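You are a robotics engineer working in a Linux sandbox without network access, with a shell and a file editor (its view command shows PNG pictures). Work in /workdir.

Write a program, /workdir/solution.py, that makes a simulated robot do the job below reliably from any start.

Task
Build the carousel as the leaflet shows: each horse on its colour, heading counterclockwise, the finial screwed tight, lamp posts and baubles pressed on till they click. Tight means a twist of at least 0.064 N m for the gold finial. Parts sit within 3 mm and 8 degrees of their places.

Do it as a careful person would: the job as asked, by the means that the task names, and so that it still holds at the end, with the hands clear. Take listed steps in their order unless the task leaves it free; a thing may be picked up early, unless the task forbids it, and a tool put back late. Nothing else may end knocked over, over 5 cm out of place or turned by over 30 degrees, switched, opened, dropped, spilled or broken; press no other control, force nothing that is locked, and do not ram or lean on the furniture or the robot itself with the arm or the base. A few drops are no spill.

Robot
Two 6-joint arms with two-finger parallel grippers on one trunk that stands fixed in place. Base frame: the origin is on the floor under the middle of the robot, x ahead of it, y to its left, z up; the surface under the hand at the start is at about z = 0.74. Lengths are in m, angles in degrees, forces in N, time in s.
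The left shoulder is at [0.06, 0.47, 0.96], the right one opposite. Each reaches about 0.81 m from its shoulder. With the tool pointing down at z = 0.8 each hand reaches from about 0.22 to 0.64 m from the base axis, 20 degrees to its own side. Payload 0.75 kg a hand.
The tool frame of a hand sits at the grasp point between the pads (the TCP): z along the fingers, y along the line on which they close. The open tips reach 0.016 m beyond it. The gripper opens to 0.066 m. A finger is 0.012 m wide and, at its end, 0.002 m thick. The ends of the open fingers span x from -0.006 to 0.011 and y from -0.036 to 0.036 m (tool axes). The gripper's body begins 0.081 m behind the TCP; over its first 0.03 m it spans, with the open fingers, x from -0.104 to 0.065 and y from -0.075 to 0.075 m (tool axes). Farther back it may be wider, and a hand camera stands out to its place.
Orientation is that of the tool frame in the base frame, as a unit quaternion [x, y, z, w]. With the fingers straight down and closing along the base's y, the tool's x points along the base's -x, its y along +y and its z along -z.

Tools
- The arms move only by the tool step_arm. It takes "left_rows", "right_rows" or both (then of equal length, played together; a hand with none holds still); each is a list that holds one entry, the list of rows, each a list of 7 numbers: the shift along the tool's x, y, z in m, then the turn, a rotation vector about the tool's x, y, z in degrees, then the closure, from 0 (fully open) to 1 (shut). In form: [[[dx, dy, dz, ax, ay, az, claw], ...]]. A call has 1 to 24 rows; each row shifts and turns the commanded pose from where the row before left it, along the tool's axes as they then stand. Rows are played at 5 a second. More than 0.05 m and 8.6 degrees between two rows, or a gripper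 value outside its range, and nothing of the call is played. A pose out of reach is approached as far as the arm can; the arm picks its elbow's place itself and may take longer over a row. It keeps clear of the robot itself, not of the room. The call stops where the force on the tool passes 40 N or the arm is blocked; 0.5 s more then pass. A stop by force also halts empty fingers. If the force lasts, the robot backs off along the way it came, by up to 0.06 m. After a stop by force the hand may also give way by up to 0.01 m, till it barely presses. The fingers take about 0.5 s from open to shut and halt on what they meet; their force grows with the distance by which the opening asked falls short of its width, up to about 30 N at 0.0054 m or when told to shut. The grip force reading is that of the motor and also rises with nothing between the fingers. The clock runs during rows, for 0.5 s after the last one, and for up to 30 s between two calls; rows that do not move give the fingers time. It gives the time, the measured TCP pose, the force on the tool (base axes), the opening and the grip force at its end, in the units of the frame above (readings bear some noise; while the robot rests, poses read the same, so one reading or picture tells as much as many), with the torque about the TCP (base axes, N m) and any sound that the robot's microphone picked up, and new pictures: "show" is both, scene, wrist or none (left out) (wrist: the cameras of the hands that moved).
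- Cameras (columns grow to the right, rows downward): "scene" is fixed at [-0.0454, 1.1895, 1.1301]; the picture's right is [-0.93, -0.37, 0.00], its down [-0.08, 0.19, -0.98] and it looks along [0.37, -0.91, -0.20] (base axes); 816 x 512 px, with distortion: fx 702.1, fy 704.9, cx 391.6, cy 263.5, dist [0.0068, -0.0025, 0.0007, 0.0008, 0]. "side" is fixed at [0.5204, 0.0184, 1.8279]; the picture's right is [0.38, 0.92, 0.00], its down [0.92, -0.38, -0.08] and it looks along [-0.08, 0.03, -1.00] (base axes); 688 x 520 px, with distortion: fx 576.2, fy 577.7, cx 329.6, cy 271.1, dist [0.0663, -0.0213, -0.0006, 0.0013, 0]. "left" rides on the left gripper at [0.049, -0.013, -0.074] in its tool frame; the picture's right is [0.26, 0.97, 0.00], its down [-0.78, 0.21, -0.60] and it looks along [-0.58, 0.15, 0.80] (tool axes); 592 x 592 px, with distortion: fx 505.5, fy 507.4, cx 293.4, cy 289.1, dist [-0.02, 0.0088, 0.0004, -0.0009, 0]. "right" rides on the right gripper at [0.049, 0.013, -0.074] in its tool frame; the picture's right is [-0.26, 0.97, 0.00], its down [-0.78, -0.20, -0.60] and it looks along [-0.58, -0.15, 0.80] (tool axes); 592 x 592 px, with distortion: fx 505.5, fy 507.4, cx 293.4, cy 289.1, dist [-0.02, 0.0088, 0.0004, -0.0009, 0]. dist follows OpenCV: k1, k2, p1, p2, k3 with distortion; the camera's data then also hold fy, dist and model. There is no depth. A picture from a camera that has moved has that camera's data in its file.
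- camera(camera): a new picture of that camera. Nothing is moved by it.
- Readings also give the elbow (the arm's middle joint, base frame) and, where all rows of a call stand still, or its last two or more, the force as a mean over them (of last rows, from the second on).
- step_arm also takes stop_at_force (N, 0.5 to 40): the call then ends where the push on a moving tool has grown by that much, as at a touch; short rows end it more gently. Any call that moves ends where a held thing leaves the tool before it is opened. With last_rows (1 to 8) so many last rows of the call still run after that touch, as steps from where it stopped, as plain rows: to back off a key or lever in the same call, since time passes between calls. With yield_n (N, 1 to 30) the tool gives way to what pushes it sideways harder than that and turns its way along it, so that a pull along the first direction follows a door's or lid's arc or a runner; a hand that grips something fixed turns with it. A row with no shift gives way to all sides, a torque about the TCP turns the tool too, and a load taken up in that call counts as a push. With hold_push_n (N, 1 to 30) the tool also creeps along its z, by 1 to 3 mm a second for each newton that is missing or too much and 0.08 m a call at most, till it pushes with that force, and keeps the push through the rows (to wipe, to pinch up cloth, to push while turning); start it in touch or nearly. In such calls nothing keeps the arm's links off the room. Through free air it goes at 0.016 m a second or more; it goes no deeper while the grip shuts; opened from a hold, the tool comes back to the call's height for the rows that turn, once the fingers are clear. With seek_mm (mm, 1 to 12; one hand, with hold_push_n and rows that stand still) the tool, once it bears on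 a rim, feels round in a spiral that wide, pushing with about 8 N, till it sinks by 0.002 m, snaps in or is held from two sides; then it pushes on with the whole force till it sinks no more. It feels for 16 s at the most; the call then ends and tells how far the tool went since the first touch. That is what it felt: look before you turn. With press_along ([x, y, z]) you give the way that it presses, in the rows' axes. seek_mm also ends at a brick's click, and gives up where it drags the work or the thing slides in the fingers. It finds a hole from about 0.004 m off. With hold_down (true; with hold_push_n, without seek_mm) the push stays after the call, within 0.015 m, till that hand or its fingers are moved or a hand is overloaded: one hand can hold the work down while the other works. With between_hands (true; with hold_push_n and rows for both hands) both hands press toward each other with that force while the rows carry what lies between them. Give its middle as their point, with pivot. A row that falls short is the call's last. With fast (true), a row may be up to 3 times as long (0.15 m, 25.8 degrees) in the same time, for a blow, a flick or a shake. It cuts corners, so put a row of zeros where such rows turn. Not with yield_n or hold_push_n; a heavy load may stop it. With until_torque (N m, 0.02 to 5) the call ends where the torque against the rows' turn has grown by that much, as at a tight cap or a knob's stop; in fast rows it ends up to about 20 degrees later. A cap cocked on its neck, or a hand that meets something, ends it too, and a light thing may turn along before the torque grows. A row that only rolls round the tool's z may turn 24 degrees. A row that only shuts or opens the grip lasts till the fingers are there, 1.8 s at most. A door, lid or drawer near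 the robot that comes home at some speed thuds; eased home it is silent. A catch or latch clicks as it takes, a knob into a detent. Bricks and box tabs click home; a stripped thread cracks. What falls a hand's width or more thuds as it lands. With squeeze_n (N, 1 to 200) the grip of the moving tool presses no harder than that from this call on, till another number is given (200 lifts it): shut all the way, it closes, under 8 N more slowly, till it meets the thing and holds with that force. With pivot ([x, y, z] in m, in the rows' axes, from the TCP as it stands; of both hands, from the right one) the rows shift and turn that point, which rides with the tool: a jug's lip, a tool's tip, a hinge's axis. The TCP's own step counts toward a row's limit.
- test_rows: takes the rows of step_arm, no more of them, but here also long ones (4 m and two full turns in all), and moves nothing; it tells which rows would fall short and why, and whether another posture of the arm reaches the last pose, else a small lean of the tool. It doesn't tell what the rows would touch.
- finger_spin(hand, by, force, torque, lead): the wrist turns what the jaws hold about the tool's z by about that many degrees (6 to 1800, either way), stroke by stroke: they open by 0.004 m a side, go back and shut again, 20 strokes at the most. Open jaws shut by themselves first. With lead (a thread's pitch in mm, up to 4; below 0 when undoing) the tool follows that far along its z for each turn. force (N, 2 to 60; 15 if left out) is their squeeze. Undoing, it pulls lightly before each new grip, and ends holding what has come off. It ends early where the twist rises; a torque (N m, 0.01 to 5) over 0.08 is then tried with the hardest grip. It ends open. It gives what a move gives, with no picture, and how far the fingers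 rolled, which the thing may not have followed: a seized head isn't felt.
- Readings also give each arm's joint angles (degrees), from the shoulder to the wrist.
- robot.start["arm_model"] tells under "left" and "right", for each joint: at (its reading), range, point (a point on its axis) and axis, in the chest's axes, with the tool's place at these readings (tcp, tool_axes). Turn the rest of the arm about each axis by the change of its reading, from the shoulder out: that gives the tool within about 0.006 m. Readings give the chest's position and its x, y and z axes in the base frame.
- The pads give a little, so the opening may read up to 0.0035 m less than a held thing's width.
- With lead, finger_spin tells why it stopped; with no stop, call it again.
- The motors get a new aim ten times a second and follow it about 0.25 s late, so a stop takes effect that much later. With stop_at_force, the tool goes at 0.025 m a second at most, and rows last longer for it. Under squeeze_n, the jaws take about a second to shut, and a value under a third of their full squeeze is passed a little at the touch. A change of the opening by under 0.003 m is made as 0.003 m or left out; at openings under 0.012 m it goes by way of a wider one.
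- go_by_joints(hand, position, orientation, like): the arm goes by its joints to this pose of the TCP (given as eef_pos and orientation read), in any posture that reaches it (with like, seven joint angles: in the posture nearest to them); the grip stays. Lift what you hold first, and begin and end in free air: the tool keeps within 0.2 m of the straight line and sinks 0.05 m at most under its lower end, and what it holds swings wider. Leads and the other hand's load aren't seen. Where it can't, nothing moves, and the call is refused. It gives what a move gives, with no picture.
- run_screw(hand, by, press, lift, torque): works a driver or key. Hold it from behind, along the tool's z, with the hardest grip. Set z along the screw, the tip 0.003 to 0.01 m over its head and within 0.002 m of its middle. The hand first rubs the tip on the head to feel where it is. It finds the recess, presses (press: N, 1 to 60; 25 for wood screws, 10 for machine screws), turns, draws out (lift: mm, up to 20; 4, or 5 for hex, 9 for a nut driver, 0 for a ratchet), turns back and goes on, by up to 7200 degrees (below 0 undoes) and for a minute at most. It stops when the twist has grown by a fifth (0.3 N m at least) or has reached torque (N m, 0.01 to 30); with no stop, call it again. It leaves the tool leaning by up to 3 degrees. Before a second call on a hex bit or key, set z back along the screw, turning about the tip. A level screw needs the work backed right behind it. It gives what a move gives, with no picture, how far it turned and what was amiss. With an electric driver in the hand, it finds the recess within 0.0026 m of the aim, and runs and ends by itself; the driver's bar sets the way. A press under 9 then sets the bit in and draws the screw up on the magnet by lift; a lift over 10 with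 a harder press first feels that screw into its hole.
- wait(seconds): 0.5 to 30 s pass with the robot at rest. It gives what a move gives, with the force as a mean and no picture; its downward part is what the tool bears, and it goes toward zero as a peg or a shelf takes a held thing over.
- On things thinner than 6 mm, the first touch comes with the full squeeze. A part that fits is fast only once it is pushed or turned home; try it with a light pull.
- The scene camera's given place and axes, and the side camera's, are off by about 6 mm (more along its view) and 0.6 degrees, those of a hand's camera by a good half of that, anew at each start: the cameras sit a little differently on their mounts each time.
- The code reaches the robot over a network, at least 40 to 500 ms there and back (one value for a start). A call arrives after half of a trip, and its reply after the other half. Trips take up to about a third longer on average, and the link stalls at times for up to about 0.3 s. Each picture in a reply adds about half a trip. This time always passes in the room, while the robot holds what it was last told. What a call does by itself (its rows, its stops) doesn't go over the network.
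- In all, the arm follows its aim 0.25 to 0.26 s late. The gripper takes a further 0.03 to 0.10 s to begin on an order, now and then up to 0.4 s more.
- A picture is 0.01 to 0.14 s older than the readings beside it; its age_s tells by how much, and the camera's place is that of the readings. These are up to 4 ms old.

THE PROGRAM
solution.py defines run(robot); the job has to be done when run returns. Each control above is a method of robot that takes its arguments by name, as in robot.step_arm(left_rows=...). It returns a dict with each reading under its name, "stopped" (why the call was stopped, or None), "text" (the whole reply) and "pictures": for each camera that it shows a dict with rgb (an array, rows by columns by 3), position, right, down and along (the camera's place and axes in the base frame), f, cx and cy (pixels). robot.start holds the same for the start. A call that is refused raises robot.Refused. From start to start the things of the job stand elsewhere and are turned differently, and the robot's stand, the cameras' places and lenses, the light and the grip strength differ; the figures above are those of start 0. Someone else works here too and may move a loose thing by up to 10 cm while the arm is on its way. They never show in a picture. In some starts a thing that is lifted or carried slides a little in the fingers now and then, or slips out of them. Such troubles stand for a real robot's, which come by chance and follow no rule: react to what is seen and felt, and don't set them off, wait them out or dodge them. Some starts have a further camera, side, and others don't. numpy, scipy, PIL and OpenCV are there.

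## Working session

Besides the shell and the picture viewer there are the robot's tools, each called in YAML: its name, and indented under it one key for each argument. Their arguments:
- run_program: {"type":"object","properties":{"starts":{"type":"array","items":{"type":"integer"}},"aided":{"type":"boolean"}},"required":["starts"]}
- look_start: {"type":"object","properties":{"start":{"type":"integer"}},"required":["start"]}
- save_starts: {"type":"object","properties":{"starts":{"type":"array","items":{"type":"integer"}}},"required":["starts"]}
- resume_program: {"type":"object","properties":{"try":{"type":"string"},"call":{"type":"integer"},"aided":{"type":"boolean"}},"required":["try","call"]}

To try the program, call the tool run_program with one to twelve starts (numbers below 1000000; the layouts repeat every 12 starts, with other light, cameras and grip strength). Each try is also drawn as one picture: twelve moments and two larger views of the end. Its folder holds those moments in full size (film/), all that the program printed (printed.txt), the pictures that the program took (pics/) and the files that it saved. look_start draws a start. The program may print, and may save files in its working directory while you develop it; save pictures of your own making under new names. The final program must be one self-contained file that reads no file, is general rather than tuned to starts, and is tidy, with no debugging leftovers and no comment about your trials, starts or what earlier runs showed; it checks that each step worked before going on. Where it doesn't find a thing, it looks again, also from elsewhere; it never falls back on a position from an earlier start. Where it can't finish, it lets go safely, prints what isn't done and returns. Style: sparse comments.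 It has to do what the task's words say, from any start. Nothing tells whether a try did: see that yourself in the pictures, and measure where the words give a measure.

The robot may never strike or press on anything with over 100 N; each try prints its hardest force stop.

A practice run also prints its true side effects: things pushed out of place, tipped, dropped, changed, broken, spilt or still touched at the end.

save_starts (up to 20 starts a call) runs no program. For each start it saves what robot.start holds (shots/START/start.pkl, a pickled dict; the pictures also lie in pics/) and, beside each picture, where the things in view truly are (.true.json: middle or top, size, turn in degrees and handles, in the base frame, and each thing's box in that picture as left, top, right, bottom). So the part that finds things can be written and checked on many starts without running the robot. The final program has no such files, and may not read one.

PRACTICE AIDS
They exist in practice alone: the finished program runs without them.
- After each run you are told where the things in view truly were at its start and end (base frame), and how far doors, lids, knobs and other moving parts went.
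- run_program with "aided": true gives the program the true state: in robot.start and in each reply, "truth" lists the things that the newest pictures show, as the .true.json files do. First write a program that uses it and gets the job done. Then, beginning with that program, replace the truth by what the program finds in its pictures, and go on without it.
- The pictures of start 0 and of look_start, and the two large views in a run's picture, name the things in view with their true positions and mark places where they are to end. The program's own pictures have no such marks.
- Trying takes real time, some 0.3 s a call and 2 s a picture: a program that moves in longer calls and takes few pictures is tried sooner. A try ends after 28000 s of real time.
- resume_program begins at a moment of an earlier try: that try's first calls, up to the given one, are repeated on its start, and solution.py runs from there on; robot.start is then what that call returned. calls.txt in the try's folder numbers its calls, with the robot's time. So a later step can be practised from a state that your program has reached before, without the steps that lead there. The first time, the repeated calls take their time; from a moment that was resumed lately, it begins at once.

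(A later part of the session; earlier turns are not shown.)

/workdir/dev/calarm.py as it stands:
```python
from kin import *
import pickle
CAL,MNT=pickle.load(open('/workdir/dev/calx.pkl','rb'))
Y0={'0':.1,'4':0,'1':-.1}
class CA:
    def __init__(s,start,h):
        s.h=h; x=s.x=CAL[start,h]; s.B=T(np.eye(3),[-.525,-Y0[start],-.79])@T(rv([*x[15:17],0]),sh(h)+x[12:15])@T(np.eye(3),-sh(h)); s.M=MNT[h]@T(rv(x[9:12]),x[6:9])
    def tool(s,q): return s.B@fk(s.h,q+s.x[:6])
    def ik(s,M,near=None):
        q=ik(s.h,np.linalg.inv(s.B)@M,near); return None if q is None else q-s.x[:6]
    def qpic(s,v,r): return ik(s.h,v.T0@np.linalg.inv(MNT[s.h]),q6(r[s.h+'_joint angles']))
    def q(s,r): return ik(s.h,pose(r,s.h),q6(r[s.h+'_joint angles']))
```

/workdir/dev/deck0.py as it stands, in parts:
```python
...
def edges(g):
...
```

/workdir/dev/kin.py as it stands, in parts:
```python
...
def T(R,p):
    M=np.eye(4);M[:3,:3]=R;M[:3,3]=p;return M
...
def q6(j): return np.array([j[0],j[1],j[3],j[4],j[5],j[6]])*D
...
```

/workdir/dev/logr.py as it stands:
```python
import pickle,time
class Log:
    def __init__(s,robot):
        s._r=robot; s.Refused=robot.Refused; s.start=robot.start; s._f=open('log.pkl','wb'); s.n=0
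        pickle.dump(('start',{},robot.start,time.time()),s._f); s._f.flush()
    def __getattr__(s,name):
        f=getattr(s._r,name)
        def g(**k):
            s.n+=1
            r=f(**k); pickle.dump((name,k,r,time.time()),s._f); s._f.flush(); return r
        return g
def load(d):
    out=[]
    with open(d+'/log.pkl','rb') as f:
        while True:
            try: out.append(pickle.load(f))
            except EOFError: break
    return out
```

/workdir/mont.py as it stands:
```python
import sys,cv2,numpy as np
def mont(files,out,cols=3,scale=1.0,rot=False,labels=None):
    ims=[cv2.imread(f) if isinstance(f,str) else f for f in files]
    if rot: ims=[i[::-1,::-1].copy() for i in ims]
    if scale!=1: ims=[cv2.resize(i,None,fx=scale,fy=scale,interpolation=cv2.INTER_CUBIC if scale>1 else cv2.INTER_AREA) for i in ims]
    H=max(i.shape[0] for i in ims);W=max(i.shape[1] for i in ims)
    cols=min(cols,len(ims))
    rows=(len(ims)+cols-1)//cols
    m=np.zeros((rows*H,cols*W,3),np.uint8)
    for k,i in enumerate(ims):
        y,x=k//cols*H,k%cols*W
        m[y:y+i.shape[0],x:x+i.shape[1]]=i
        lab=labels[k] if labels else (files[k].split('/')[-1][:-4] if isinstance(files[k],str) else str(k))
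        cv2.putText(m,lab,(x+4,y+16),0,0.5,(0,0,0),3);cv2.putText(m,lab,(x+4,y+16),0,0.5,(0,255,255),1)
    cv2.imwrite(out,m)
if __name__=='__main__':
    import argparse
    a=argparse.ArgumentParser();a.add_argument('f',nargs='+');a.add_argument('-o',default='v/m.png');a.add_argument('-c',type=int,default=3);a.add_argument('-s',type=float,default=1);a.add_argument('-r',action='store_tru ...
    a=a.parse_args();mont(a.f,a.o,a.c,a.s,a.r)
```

View /workdir/v/m.png

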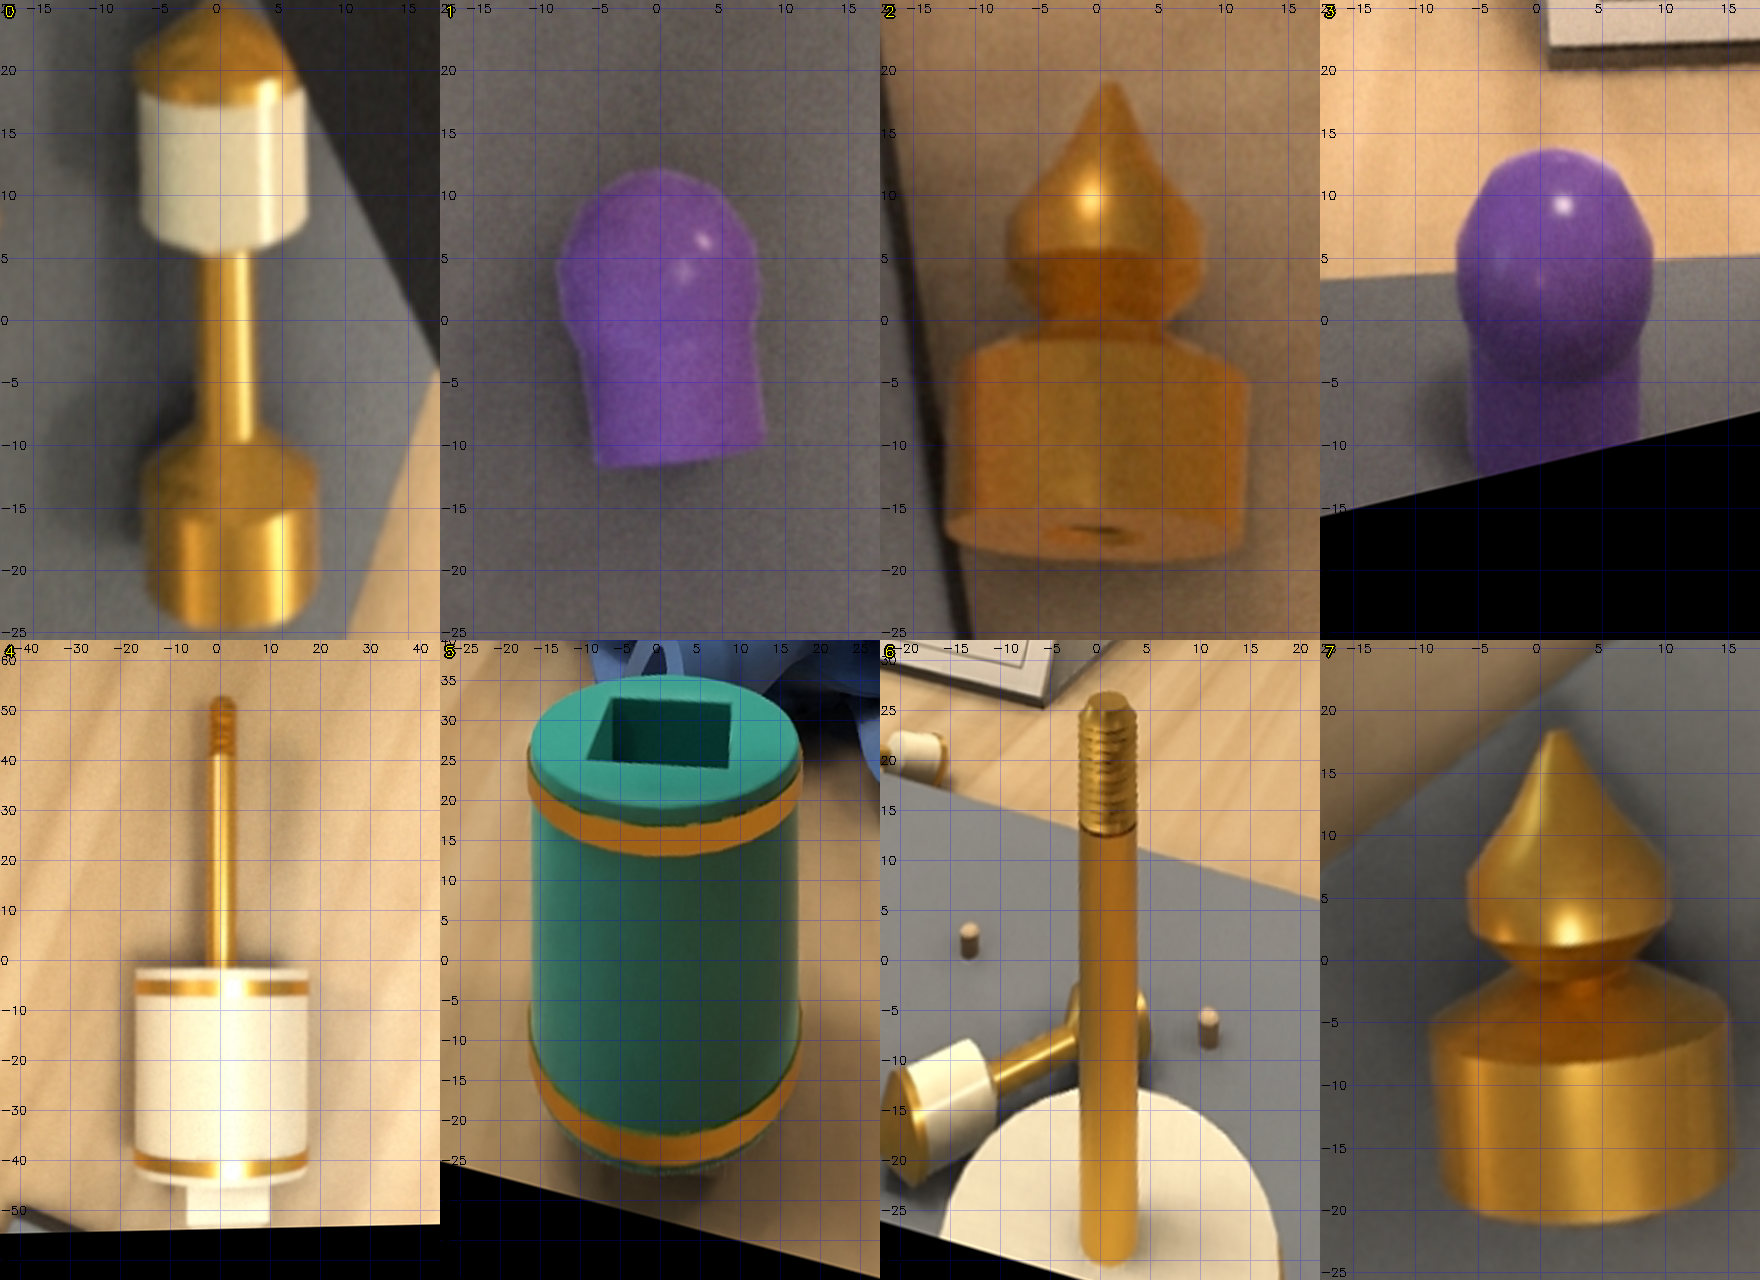

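```bash
mkdir -p /workdir/src; cd /workdir/src
cat > 10_core.py <<'EOF'
"""Builds the toy carousel with both arms.

All poses are 4x4 matrices in the deck frame: origin in the middle of the carousel's deck, z up,
x toward the wind-up key. A part's own frame has its origin under its foot and z along its axis.
"""
import itertools

import cv2
import numpy as np
from scipy.spatial import cKDTree
from scipy.spatial.transform import Rotation

DEG = np.pi / 180
MM = 1e-3
X, Y, Z = 0, 1, 2
norm = np.linalg.norm
inv = np.linalg.inv


class Trouble(Exception):
    """A step did not work out; the hands are safe and it may be tried again."""


# ---------------------------------------------------------------- geometry

def turn(axis, angle):
    angle = np.asarray(angle, float)
    m = np.tile(np.eye(4), angle.shape + (1, 1))
    i, j = (axis + 1) % 3, (axis + 2) % 3
    m[..., i, i] = m[..., j, j] = np.cos(angle)
    m[..., j, i] = np.sin(angle)
    m[..., i, j] = -np.sin(angle)
    return m


def shift(x=0.0, y=0.0, z=0.0):
    p = np.stack(np.broadcast_arrays(x, y, z), -1)
    m = np.tile(np.eye(4), p.shape[:-1] + (1, 1))
    m[..., :3, 3] = p
    return m


def frame(rotation, position):
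    m = shift(*position)
    m[:3, :3] = rotation
    return m


def twist(v):
    """The pose of a shift v[:3] and a rotation vector v[3:]."""
    return frame(Rotation.from_rotvec(v[3:]).as_matrix(), v[:3])


def untwist(m):
    return np.r_[m[:3, 3], Rotation.from_matrix(m[:3, :3]).as_rotvec()]


def nudged(m, v):
    """The pose m shifted by v[:3] and turned about its own origin by v[3:], both in outer axes."""
    return frame(Rotation.from_rotvec(v[3:]).as_matrix() @ m[:3, :3], m[:3, 3] + v[:3])


def gap(a, b):
    """The nudge that takes pose a to pose b."""
    return np.r_[b[:3, 3] - a[:3, 3], Rotation.from_matrix(b[:3, :3] @ a[:3, :3].T).as_rotvec()]


def apply(m, points):
    return np.asarray(points) @ np.swapaxes(m[..., :3, :3], -1, -2) + m[..., None, :3, 3]


def unit(v):
    return v / (norm(v, axis=-1, keepdims=True) + 1e-12)


def wrap(angle, period=2 * np.pi):
    return (angle + period / 2) % period - period / 2


def between(a, b):
    """The shortest rotation vector that takes direction a to direction b."""
    axis = np.cross(a, b)
    return unit(axis) * np.arctan2(norm(axis), np.dot(a, b))


def combos(*ranges):
    return np.array(list(itertools.product(*ranges)), float).T

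EOF
cat > 20_shapes.py <<'EOF'

# ---------------------------------------------------------------- shapes (given in mm)

WOOD, GREY, GOLD, WHITE, PURPLE, TEAL, PINK, BLACK, OTHER, HOLE = range(10)
TABLE_Z, TRAY_Z = -50 * MM, -38 * MM
TRAY_LOW, TRAY_HIGH = np.array([-105, -325]) * MM, np.array([122, 325]) * MM
DECK_RADIUS = 80 * MM
PATCHES = (PURPLE, WHITE, PINK, TEAL)


def placed(m, faces):
    return [(apply(m, corners), colour) for corners, colour in faces]


def lathe(profile, sides=24):
    """Faces of a turned body. Rows are (radius, height[, colours of the band that ends there])."""
    a = np.arange(sides + 1) * 2 * np.pi / sides
    rings = [np.c_[r * np.cos(a), r * np.sin(a), np.full(sides + 1, z)] for r, z, *_ in profile]
    faces, colours = [], None
    for row, low, high in zip(profile[1:], rings, rings[1:]):
        colours = row[2:] or colours
        for k in range(sides):
            faces.append((np.array([low[k], low[k + 1], high[k + 1], high[k]]), colours[k * len(colours) // sides]))
    return faces


def decal(outline, z, colour):
    return [(np.c_[outline, np.full(len(outline), z)], colour)]


def hull(low, high, colour):
    """Faces of the body between two counterclockwise convex outlines."""
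    low, high = np.array(low, float), np.array(high, float)
    walls = [np.array([low[k - 1], low[k], high[k], high[k - 1]]) for k in range(len(low))]
    return [(corners, colour) for corners in walls + [low[::-1], high]]


def prism(outline, z0, z1, colour):
    return hull(decal(outline, z0, colour)[0][0], decal(outline, z1, colour)[0][0], colour)


def oblong(x0, x1, y0, y1):
    return [(x0, y0), (x1, y0), (x1, y1), (x0, y1)]


def square(half):
    return oblong(-half, half, -half, half)


def disc(radius, sides=16):
    a = np.arange(sides) * 2 * np.pi / sides
    return radius * np.c_[np.cos(a), np.sin(a)]


def slab(outline, y0, y1, colour):
    """A side outline (x, z) drawn out along y."""
    return placed(turn(X, np.pi / 2), prism(outline, -y1, -y0, colour))


class Shape:
    """A triangle mesh with its edges and an even sprinkle of surface points."""

    def __init__(self, faces, spacing=3.0):
        fans = [((c[0], c[k], c[k + 1]), colour) for c, colour in faces for k in range(1, len(c) - 1)]
        corners = np.array([f[0] for f in fans]) * MM
        across = np.cross(corners[:, 1] - corners[:, 0], corners[:, 2] - corners[:, 0])
        real = norm(across, axis=1) > 1e-10
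        self.corners, self.normals = corners[real], unit(across[real])
        self.colours = np.array([f[1] for f in fans])[real]
        users = {}
        for index, triangle in enumerate(np.round(self.corners, 6)):
            for k in range(3):
                users.setdefault(tuple(sorted((tuple(triangle[k - 1]), tuple(triangle[k])))), []).append(index)
        self.edges = np.array(list(users))
        self.sides = np.array([(u[0], u[-1]) for u in users.values()])
        a, b = self.sides.T
        self.creased = (self.normals[a] * self.normals[b]).sum(1) < 0.6
        self.marked = (a == b) | (self.colours[a] != self.colours[b])
        area = norm(across[real], axis=1) / 2
        rng = np.random.default_rng(0)
        count = int(6 * area.sum() / (spacing * MM) ** 2) + 300
        owner = rng.choice(len(area), count, p=area / area.sum())
        points = (rng.dirichlet(np.ones(3), count)[:, :, None] * self.corners[owner]).sum(1)
        keep = np.unique(np.floor(points / (spacing * MM)), axis=0, return_index=True)[1]
        keep = rng.permutation(keep)
        self.points, self.owner = points[keep], owner[keep]
        self.vertices = np.unique(np.round(self.corners.reshape(-1, 3), 6), axis=0)
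        self.middle = (self.vertices.min(0) + self.vertices.max(0)) / 2
        self.radius = norm(self.vertices - self.middle, axis=1).max()


def post_shape():
    return Shape(lathe([(0, 0), (2.2, 0, HOLE), (7, 0, GOLD), (7, 8), (2.2, 12), (2.2, 28.5), (6.8, 29, WHITE),
                        (6.8, 40), (7, 40.1, GOLD), (7, 41), (0, 46)]), 2)


def bauble_shape():
    return Shape(lathe([(0, 0), (2.2, 0, HOLE), (6.8, 0, PURPLE), (6.8, 9.8), (8, 14), (6.9, 18), (4, 20.9),
                        (0, 22)]), 2)


def finial_shape():
    return Shape(lathe([(0, 0), (2.5, 0, HOLE), (12, 0, GOLD), (12, 13), (4.5, 16), (7.8, 21), (8, 24), (4, 29),
                        (0.8, 35), (0, 35)]), 2)


def column_shape(colour):
    faces = prism(square(8), 0, 8, colour) + lathe(
        [(0, 8), (17, 8, colour), (17, 10.5), (17.2, 10.6, GOLD), (17.2, 13.5), (17, 13.6, colour), (17, 44.5),
         (17.2, 44.6, GOLD), (17.2, 47.5), (17, 47.6, colour), (17, 50), (0, 50)], 32)
    if colour == TEAL:
        return Shape(faces + decal(square(8.4), 50.05, HOLE))
    return Shape(faces + lathe([(3, 50), (3, 103, GOLD), (2, 104), (0, 104)], 12), 2.5)


def horse_shape(colour):
    faces = prism(oblong(-8, 8, -5, 5), 0, 10, GOLD)
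    faces += lathe([(2, 10), (2, 44, GOLD)], 10) + lathe([(2, 58), (2, 88, GOLD), (0, 88)], 10)
    faces += slab([(-15, 44), (12, 44), (13.5, 50), (5, 57), (-14, 57), (-17, 52)], -6, 6, colour)
    faces += slab([(5, 56), (13.5, 49), (17.5, 64), (16.5, 70), (13, 72.5)], -6, 6, colour)
    faces += slab([(16, 64), (24, 60), (25.5, 62.5), (18, 70.5), (15, 70)], -6, 6, colour)
    faces += slab(oblong(-6, 4.5, 50, 58), -6.5, 6.5, GOLD)
    faces += slab([(4, 58), (6, 57), (12.5, 70), (10.5, 71.5), (6, 66)], -2, 2, GOLD)
    faces += slab([(-24, 45), (-17, 53), (-17, 56), (-22, 55.5), (-24.5, 52)], -2, 2, GOLD)
    for y0, y1 in ((-6, -2), (2, 6)):
        faces += slab([(-20, 31), (-13, 38), (-10, 45), (-15.5, 46), (-22, 33)], y0, y1, colour)
        faces += slab([(9.5, 44), (15, 38), (19.5, 38.5), (13, 47)], y0, y1, colour)
        faces += slab([(12, 32), (15, 30), (19.5, 38.5), (15, 39)], y0, y1, colour)
    return Shape(faces, 2.5)


def canopy_shape():
    stripes = (WHITE, PINK) * 8
    faces = lathe([(0, 0), (72, 0, OTHER), (72, 7, *stripes), (72.5, 7.1, GOLD), (72.5, 9), (70.5, 10),
                   (15, 30, *stripes), (15, 46, WHITE), (3.5, 46), (0, 46, HOLE)], 48)
    for k in range(4):
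        faces += placed(turn(Z, k * 90 * DEG) @ shift(50), lathe(
            [(7.5, 14), (7.5, 22, WHITE), (1.7, 22), (1.7, 27, GOLD), (0, 27)], 12))
    return Shape(faces, 3.5)


def deck_shape():
    faces = lathe([(80, -38), (80, -33, GOLD), (80, -5, OTHER), (80, 0, GOLD), (0, 0, WOOD)], 64)
    faces += decal(square(8.4), 0.05, HOLE) + prism(oblong(80, 100, -11, 11), -26, -12, OTHER)
    for k, colour in enumerate(PATCHES):
        faces += placed(turn(Z, k * 90 * DEG), decal([(60, -16), (60, 16), (48, 27), (36, 16), (36, -16)], 0.03, colour)
                        + decal(oblong(42.65, 53.35, -8.35, 8.35), 0.06, HOLE)
                        + placed(shift(48, 48), lathe([(1.7, 0), (1.7, 5, GOLD), (0, 5)], 8)))
    return Shape(faces, 4)


def tray_shape():
    (x0, y0), (x1, y1) = TRAY_LOW / MM, TRAY_HIGH / MM
    faces = decal(oblong(x0, x1, y0, y1), -38, GREY) + prism(oblong(x0, x1, y0, y1), -50, -38, OTHER)[:4]
    for x in (5, -60):
        faces += decal(oblong(x - 8.4, x + 8.4, -303.4, -286.6), -37.95, HOLE)
        for y in (-140, -225):
            faces += decal(oblong(x - 5.35, x + 5.35, y - 8.35, y + 8.35), -37.95, HOLE)
    return Shape(faces, 30)


def finger_shape():
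    sections = [(16, -3.5, 8.5, 0, 2), (-20, -13, 15, 4, 17), (-50, -25, 27, 7.5, 26), (-72, -20, 20, 8, 27)]
    rings = [np.c_[oblong(*s[1:]), np.full(4, s[0])] for s in sections]
    return Shape([face for high, low in zip(rings, rings[1:]) for face in hull(low, high, BLACK)], 4)

EOF
cat > 30_vision.py <<'EOF'

# ---------------------------------------------------------------- pictures

# Colour, then middle and spread of log(r/g), log(b/g) and log brightness, with the tray as neutral grey.
SHADES = np.array([
    (WOOD, 0.2, -0.3, 0.3, 0.05, 0.08, 0.4),
    (GREY, 0, 0, -0.1, 0.05, 0.06, 0.25),
    (GOLD, 0.35, -1.0, 0, 0.15, 0.35, 0.45),
    (WHITE, 0.03, -0.1, 0.55, 0.04, 0.07, 0.2),
    (PURPLE, 0.45, 0.7, 0, 0.15, 0.25, 0.5),
    (TEAL, -0.8, -0.1, 0, 0.35, 0.1, 0.5),
    (PINK, 0.7, 0.25, 0.2, 0.25, 0.12, 0.5),
    (BLACK, 0, 0, -1.3, 0.15, 0.2, 0.4),
])
WOOD_TINT = np.array([0.45, 0.27, 0.0])


def cast(origin, rays, scene):
    """For each ray: distance, colour and index of the first of the scene's (shape, pose) pairs that it meets."""
    far = np.full(len(rays), np.inf)
    colour, which = np.full(len(rays), -1), np.full(len(rays), -1)
    for index, (shape, pose) in enumerate(scene):
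        eye, own = (origin - pose[:3, 3]) @ pose[:3, :3], rays @ pose[:3, :3]
        near = np.flatnonzero(norm(np.cross(own, shape.middle - eye), axis=1) < shape.radius)
        corners = shape.corners - eye
        front = (corners[:, 0] * shape.normals).sum(1) * np.sign(np.linalg.det(pose)) ** 2 < -1e-9
        if not len(near) or not front.any():
            continue
        a, b, c = corners[front].transpose(1, 0, 2)
        volume = (a * np.cross(b, c)).sum(1, keepdims=True)
        u, v, w = (np.float32(own[near]) @ np.float32(np.cross(p, q) / volume).T for p, q in ((b, c), (c, a), (a, b)))
        closeness = np.where(np.minimum(np.minimum(u, v), w) >= -1e-4, u + v + w, 0)
        first = closeness.argmax(1)
        distance = 1 / (closeness[np.arange(len(near)), first] + 1e-9)
        nearer = distance < np.minimum(far[near], 10)
        hit = near[nearer]
        far[hit], colour[hit], which[hit] = distance[nearer], shape.colours[front][first[nearer]], index
    return far, colour, which


def ground(points):
    """Height of the table or the tray under these points."""
    xy = np.asarray(points)[..., :2]
    return np.where(((xy > TRAY_LOW) & (xy < TRAY_HIGH)).all(-1), TRAY_Z, TABLE_Z)


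class View:
    """One picture, freed of distortion, with the pose of its camera."""

    def __init__(self, picture):
        self.focal = np.array([picture["f"], picture.get("fy", picture["f"])])
        self.centre = np.array([picture["cx"], picture["cy"]])
        lens = np.array([[self.focal[0], 0, self.centre[0]], [0, self.focal[1], self.centre[1]], [0, 0, 1]])
        self.rgb = cv2.undistort(picture["rgb"], lens, np.array(picture.get("dist", np.zeros(5)), float))
        self.size = np.array(self.rgb.shape[1::-1])
        u, _, vt = np.linalg.svd(np.c_[picture["right"], picture["down"], picture["along"]])
        self.read = frame(u @ vt, picture["position"])
        self.pose = self.read
        self.odds = None
        self.screens = []

    def project(self, points):
        local = (points - self.pose[:3, 3]) @ self.pose[:3, :3]
        return local[..., :2] / np.maximum(local[..., 2:], 1e-3) * self.focal + self.centre

    def rays(self, pixels):
        flat = (np.asarray(pixels, float) - self.centre) / self.focal
        return unit(np.concatenate([flat, np.ones(flat.shape[:-1] + (1,))], -1)) @ self.pose[:3, :3].T

    def on_level(self, pixels, z):
        rays = self.rays(pixels)
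        return self.pose[:3, 3] + rays * (z - self.pose[2, 3]) / np.minimum(rays[..., 2:], -1e-3)

    def holds(self, pixels, margin=2):
        return ((pixels > margin) & (pixels < self.size - 1 - margin)).all(-1)

    def white_point(self):
        """Log colour of the tray in this picture's light, judged from the tray and table in view."""
        pixels = combos(range(8, self.size[0], 10), range(8, self.size[1], 10)).T.astype(int)
        shade = np.log(self.rgb[pixels[:, 1], pixels[:, 0]] + 6.0)
        points = self.on_level(pixels, TRAY_Z)
        bare = (np.abs(points[:, :2] - (-0.05, 0)) < (0.24, 0.55)).all(1) & (shade.max(1) > 4.2)
        warmth = shade[:, 0] - shade[:, 2]
        tray = bare & (ground(points) == TRAY_Z) & (warmth < 0.25) & (norm(points[:, :2], axis=1) > 0.1)
        table = bare & (ground(points) == TABLE_Z) & (warmth > 0.25) & (shade[:, 0] < np.log(256))
        votes = np.r_[shade[tray], shade[table] - WOOD_TINT]
        return np.median(votes, 0) if len(votes) > 150 else None

    def features(self, white):
        shade = np.log(cv2.GaussianBlur(np.float32(self.rgb), (0, 0), 0.8) + 6) - np.float32(white)
        return np.dstack([shade[..., 0] - shade[..., 1], shade[..., 2] - shade[..., 1], shade.max(2)])

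    def classify(self, white):
        features = self.features(white)
        odds = np.zeros((OTHER + 1,) + features.shape[:2], np.float32)
        for colour, *row in np.float32(SHADES):
            spread = np.array(row[3:])
            off = (((features - np.array(row[:3])) / spread) ** 2).sum(2)
            odds[int(colour)] += (1 + off / 8) ** -5.5 / spread.prod()
        odds[OTHER] += 0.3
        self.odds = np.uint8(255 * odds / odds.sum(0))

    def share(self, pixels, colours):
        """How surely each pixel has the given colour."""
        u, v = np.moveaxis(np.clip(np.round(pixels), 0, self.size - 1).astype(int), -1, 0)
        return self.odds[np.minimum(colours, OTHER), v, u] / 255

    def outline(self, shape, pose, others=(), pitch=5):
        """Points on the visible edges of a shape: place, picture normal and the colours behind and ahead."""
        eye = self.pose[:3, 3]
        facing = (((eye - pose[:3, 3]) @ pose[:3, :3] - shape.corners[:, 0]) * shape.normals).sum(1) > 0
        a, b = facing[shape.sides.T]
        ends = apply(pose, shape.edges[(a != b) | (a & shape.marked)].reshape(-1, 3)).reshape(-1, 2, 3)
        ends = ends[((ends - eye) @ self.pose[:3, 2] > 0.01).any(1)]
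        reach = np.maximum(norm(ends.mean(1) - eye, axis=1), 0.03)
        across = norm(np.cross(ends[:, 1] - ends[:, 0], unit(ends.mean(1) - eye)), axis=1)
        marks = np.r_[0, np.cumsum(across / reach * self.focal[0])]
        along = np.arange(pitch / 2, marks[-1], max(pitch, marks[-1] / 700))
        edge = np.searchsorted(marks, along) - 1
        step = ends[edge, 1] - ends[edge, 0]
        points = ends[edge, 0] + step * ((along - marks[edge]) / np.diff(marks)[edge])[:, None]
        pixels = self.project(points)
        tangents = unit(self.project(points + unit(step) * 1e-4) - pixels)
        normals = tangents[:, ::-1] * (1, -1)
        inside = self.holds(pixels, 5)
        points, pixels, normals = points[inside], pixels[inside], normals[inside]
        scene = [(shape, pose), *others, *self.screens]
        rays = self.rays(np.r_[pixels - 1.2 * normals, pixels + 1.2 * normals])
        far, colour, which = (v.reshape(2, -1) for v in cast(eye, rays, scene))
        depth = norm(points - eye, axis=1)
        own = (which == 0) & (np.abs(far - depth) < 0.004 + 0.012 * depth)
        clear = (far > depth - 0.002) | own
        keep = own.any(0) & clear.all(0) & (colour[0] != colour[1])
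        colour = np.where((which == 0) | (colour == colour[::-1]), colour, -1)
        keep &= ((colour >= 0) & (colour != OTHER)).any(0)
        return points[keep], normals[keep], colour[:, keep]

    def match(self, points, normals, colours, reach):
        """Looks along each normal for the edge; gives its pixel and a weight from 0 to 1."""
        steps = np.arange(-reach - 4, reach + 4.1)
        pixels = self.project(points)
        line = pixels[:, None] + normals[:, None] * steps[:, None]
        aside = normals[:, None, ::-1] * (1, -1)
        profile = np.log(6 + sum(cv2.remap(self.rgb, np.float32(line + k * aside), None, cv2.INTER_LINEAR)
                                 / 3 for k in (-1.2, 0, 1.2)))
        linear = np.exp(profile)
        slope = linear[:, 2:] - linear[:, :-2]
        slope = norm(slope, axis=2) + norm(slope - slope.mean(2, keepdims=True), axis=2)
        strength = slope[:, 3:-3]

        def sides(values):
            n = len(steps) - 8
            return ((values[:, 1:1 + n] + values[:, 2:2 + n]) / 2, (values[:, 6:6 + n] + values[:, 7:7 + n]) / 2)

        fit = np.zeros_like(strength)
        light = sides(profile.mean(2))
        for side, colour in enumerate(colours):
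            found = sides(self.share(line, np.maximum(colour, 0)[:, None]))
            contrast = np.where((colour == HOLE)[:, None], np.clip(3 * (light[1 - side] - light[side]), 0, 1),
                                found[side] * (1 - found[1 - side]))
            fit = np.maximum(fit, contrast * ((colour >= 0) & (colour != OTHER))[:, None])
        dark = np.maximum(*sides(self.share(line, BLACK))) * ~np.isin(colours, (BLACK, HOLE, OTHER)).any(0)[:, None]
        peak = (strength >= slope[:, 2:-4]) & (strength > slope[:, 4:-2]) & self.holds(line[:, 4:-4])
        merit = peak * (0.08 + 0.92 * fit) * (1 - 0.9 * dark) * np.minimum(strength / 25, 1)
        best = (merit * np.sqrt(strength) * np.exp(-0.7 * (steps[4:-4] / reach) ** 2)).argmax(1)
        rows = np.arange(len(points))
        before, top, after = (slope[rows, best + 3 + k] for k in (-1, 0, 1))
        offset = steps[best + 4] + np.clip(0.5 * (before - after) / (before - 2 * top + after - 1e-6), -1, 1)
        return pixels + normals * offset[:, None], merit[rows, best]

    def slopes(self, points, normals, about):
        """How far each point moves along its picture normal per nudge of its body about a point."""
        local = (points - self.pose[:3, 3]) @ self.pose[:3, :3]
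        pull = normals * self.focal / local[:, 2:]
        pull = np.c_[pull, -(pull * local[:, :2]).sum(1) / local[:, 2]] @ self.pose[:3, :3].T
        return np.c_[pull, np.cross(points - about, pull)]

    def evidence(self, shape, pose, others, reach, about, pitch=5):
        """Normal equations for a nudge of the shape, and how many of its edge points were seen and met."""
        points, normals, colours = self.outline(shape, pose, others, pitch)
        if len(points) < 4:
            return np.zeros((0, 6)), np.zeros(0), np.zeros(0)
        found, weight = self.match(points, normals, colours, reach)
        return self.slopes(points, normals, about), ((found - self.project(points)) * normals).sum(1), weight


def solve(slopes, offsets, weights, stiffness, pull, reach):
    """Robust least squares for a nudge; the prior has this stiffness and wants the nudge `pull`."""
    nudge, noise = np.zeros(6), max(0.5, reach / 5)
    for scale in (4, 2.5, 1.5, 1):
        w = weights / (1 + ((offsets - slopes @ nudge) / (noise * scale)) ** 2) ** 2 / noise ** 2 / 4
        firmness = slopes.T @ (w[:, None] * slopes) + stiffness
        nudge = np.linalg.solve(firmness, slopes.T @ (w * offsets) + stiffness @ pull)
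    return nudge, firmness


def fit_shape(shape, pose, views, prior, others=(), reaches=(8, 5, 3, 2)):
    """Fits a pose to the edges in the views. prior(pose) gives a stiffness and the nudge that it wants.

    Returns the pose, the share of edge points that were met, their number, and the pose's stiffness."""
    for reach in reaches:
        about = apply(pose, shape.middle[None])[0]
        slopes, offsets, weights = (np.concatenate(v) for v in zip(*(
            view.evidence(shape, pose, others, reach, about) for view in views)))
        nudge, firmness = solve(slopes, offsets, weights, *prior(pose), reach)
        pose = shift(*about) @ twist(nudge) @ shift(*-about) @ pose
    met = np.minimum(2 * weights, 1) / (1 + ((offsets - slopes @ nudge) / 1.2) ** 4)
    return pose, met.sum() / (len(met) + 3), len(met), firmness

EOF
cat > ../dev/lib.py <<'EOF'
import glob,sys,pickle,json,time
sys.path.insert(0,'/workdir'); sys.path.insert(0,'/workdir/dev')
from mont import mont
from logr import load
for _f in sorted(glob.glob('/workdir/src/[0-9]*.py')): exec(compile(open(_f).read(),_f,'exec'))
np.set_printoptions(suppress=True,linewidth=200,precision=2)
COLS=[(200,160,100),(120,120,120),(255,200,0),(255,255,255),(150,0,255),(0,200,160),(255,90,150),(0,0,0),(0,0,255),(60,30,0)]
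def labelimg(v): return np.uint8(COLS)[v.odds.argmax(0)]
def overlay(v,items,others=(),size=400,crop=True,reach=3,rot=True,pad=12):
    P=[]
    for sh,po in items:
        p,n,c=v.outline(sh,po,others,3)
        if len(p): f,w=v.match(p,n,c,reach); P.append((v.project(p),f,w))
    if not P: return np.zeros((size,size,3),np.uint8)
    uv,f,w=(np.concatenate(a) for a in zip(*P))
    if crop: c=(uv.min(0)+uv.max(0))/2; r=(uv.max(0)-uv.min(0)).max()/2+pad
    else: c=(v.size-1)/2; r=v.size.max()/2
    s=size/2/r*(-1 if rot else 1); A=np.array([[s,0,size/2-s*c[0]],[0,s,size/2-s*c[1]]])
    im=cv2.warpAffine(v.rgb,A,(size,size),flags=cv2.INTER_CUBIC)[...,::-1].copy()
    for a,b,ww in zip(uv,f,w):
        good=ww>.3 and norm(a-b)<1.2
        cv2.circle(im,tuple(np.round((A@[*a,1])*16).astype(int)),16,(0,255,0) if good else (0,0,255),-1,cv2.LINE_AA,4)
    return im
EOF
cd ../dev; cat > oldviews.py <<'EOF'
from lib import *
import calarm,kin
def old(run,d):
    A={h:calarm.CA(d,h) for h in kin.SG}; out=[]
    for l in load(f'../runs/{run}_start{d}')[1:]:
        for h,p in l[2].get('pictures',{}).items():
            v=View(p); v.h=h; v.r=l[2]; v.q=kin.ik(h,v.read@inv(calarm.MNT[h]),kin.q6(l[2][h+'_joint angles'])); v.tool=A[h].tool(v.q); v.pose=v.tool@A[h].M; v.O=np.array([.525,calarm.Y0[d],.79]); v.start=d; out.append(v)
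    return out
EOF
python3 - <<'EOF'
from oldviews import *
# wood vs tray ratio and colour statistics over all saved starts
R=[]; H=np.zeros((300,300))
import os
for d in os.listdir('../shots'):
    s=pickle.load(open(f'../shots/{d}/start.pkl','rb')); y0={0:.1,2:.1,7:.1,1:-.1,3:-.1,10:-.1,11:-.1}.get(int(d)%12,0)
    for h in ('left','right'):
        v=View(s['pictures'][h]); v.pose=shift(-.525,-y0,-.79)@v.read
        px=combos(range(8,592,6),range(8,592,6)).T.astype(int); sh=np.log(v.rgb[px[:,1],px[:,0]]+6.); P=v.on_level(px,TRAY_Z)
        bare=(np.abs(P[:,:2]-(-.05,0))<(.24,.55)).all(1)&(sh.max(1)>4.2); w=sh[:,0]-sh[:,2]
        a=bare&(ground(P)==TRAY_Z)&(w<.25)&(norm(P[:,:2],axis=1)>.1); b=bare&(ground(P)==TABLE_Z)&(w>.25)
        if a.sum()>200 and b.sum()>200: R.append(np.r_[np.median(sh[a],0),np.median(sh[b],0)-np.median(sh[a],0)])
R=np.array(R); print(len(R),R.mean(0),R.std(0)); print('tray chroma',(R[:,0]-R[:,1]).round(2).min(),(R[:,0]-R[:,1]).max(),(R[:,2]-R[:,1]).min(),(R[:,2]-R[:,1]).max(),R[:,1].min(),R[:,1].max(),'wood',(R[:,3]-R[:,4]).std(),(R[:,5]-R[:,4]).std())
EOF
```

```text
60 [ 4.9   4.85  4.8   0.41  0.24 -0.05] [0.11 0.11 0.11 0.03 0.04 0.04]
tray chroma -0.02 0.1296778233085325 -0.10536051565782589 0.008658062743114314 4.59511985013459 5.135798437050262 wood 0.013426637350700016 0.012607053806549633
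```

```bash
cd /workdir; ls; ls dev src runs v
```

```text
dev
mont.py
pics
runs
shots
solution.py
src
start0
v
dev:
__pycache__
cal004.pkl
cal004b.pkl
cal1.py
cal2.py
cal3.py
cal4.py
calarm.py
calx.pkl
carve.py
deck0.py
kin.py
lib.py
logr.py
oldviews.py
prof.py
prof2.py
tray0.py
vis0.py
vox.npy

runs:
003_start0
004_start0
004_start1
004_start4
005_start0
005_start1
005_start4
006_start4

src:
10_core.py
20_shapes.py
30_vision.py

v:
m.png
m2.png
scene0.png
scene1.png
scene2.png
side0.png
side1.png
side2.png
```

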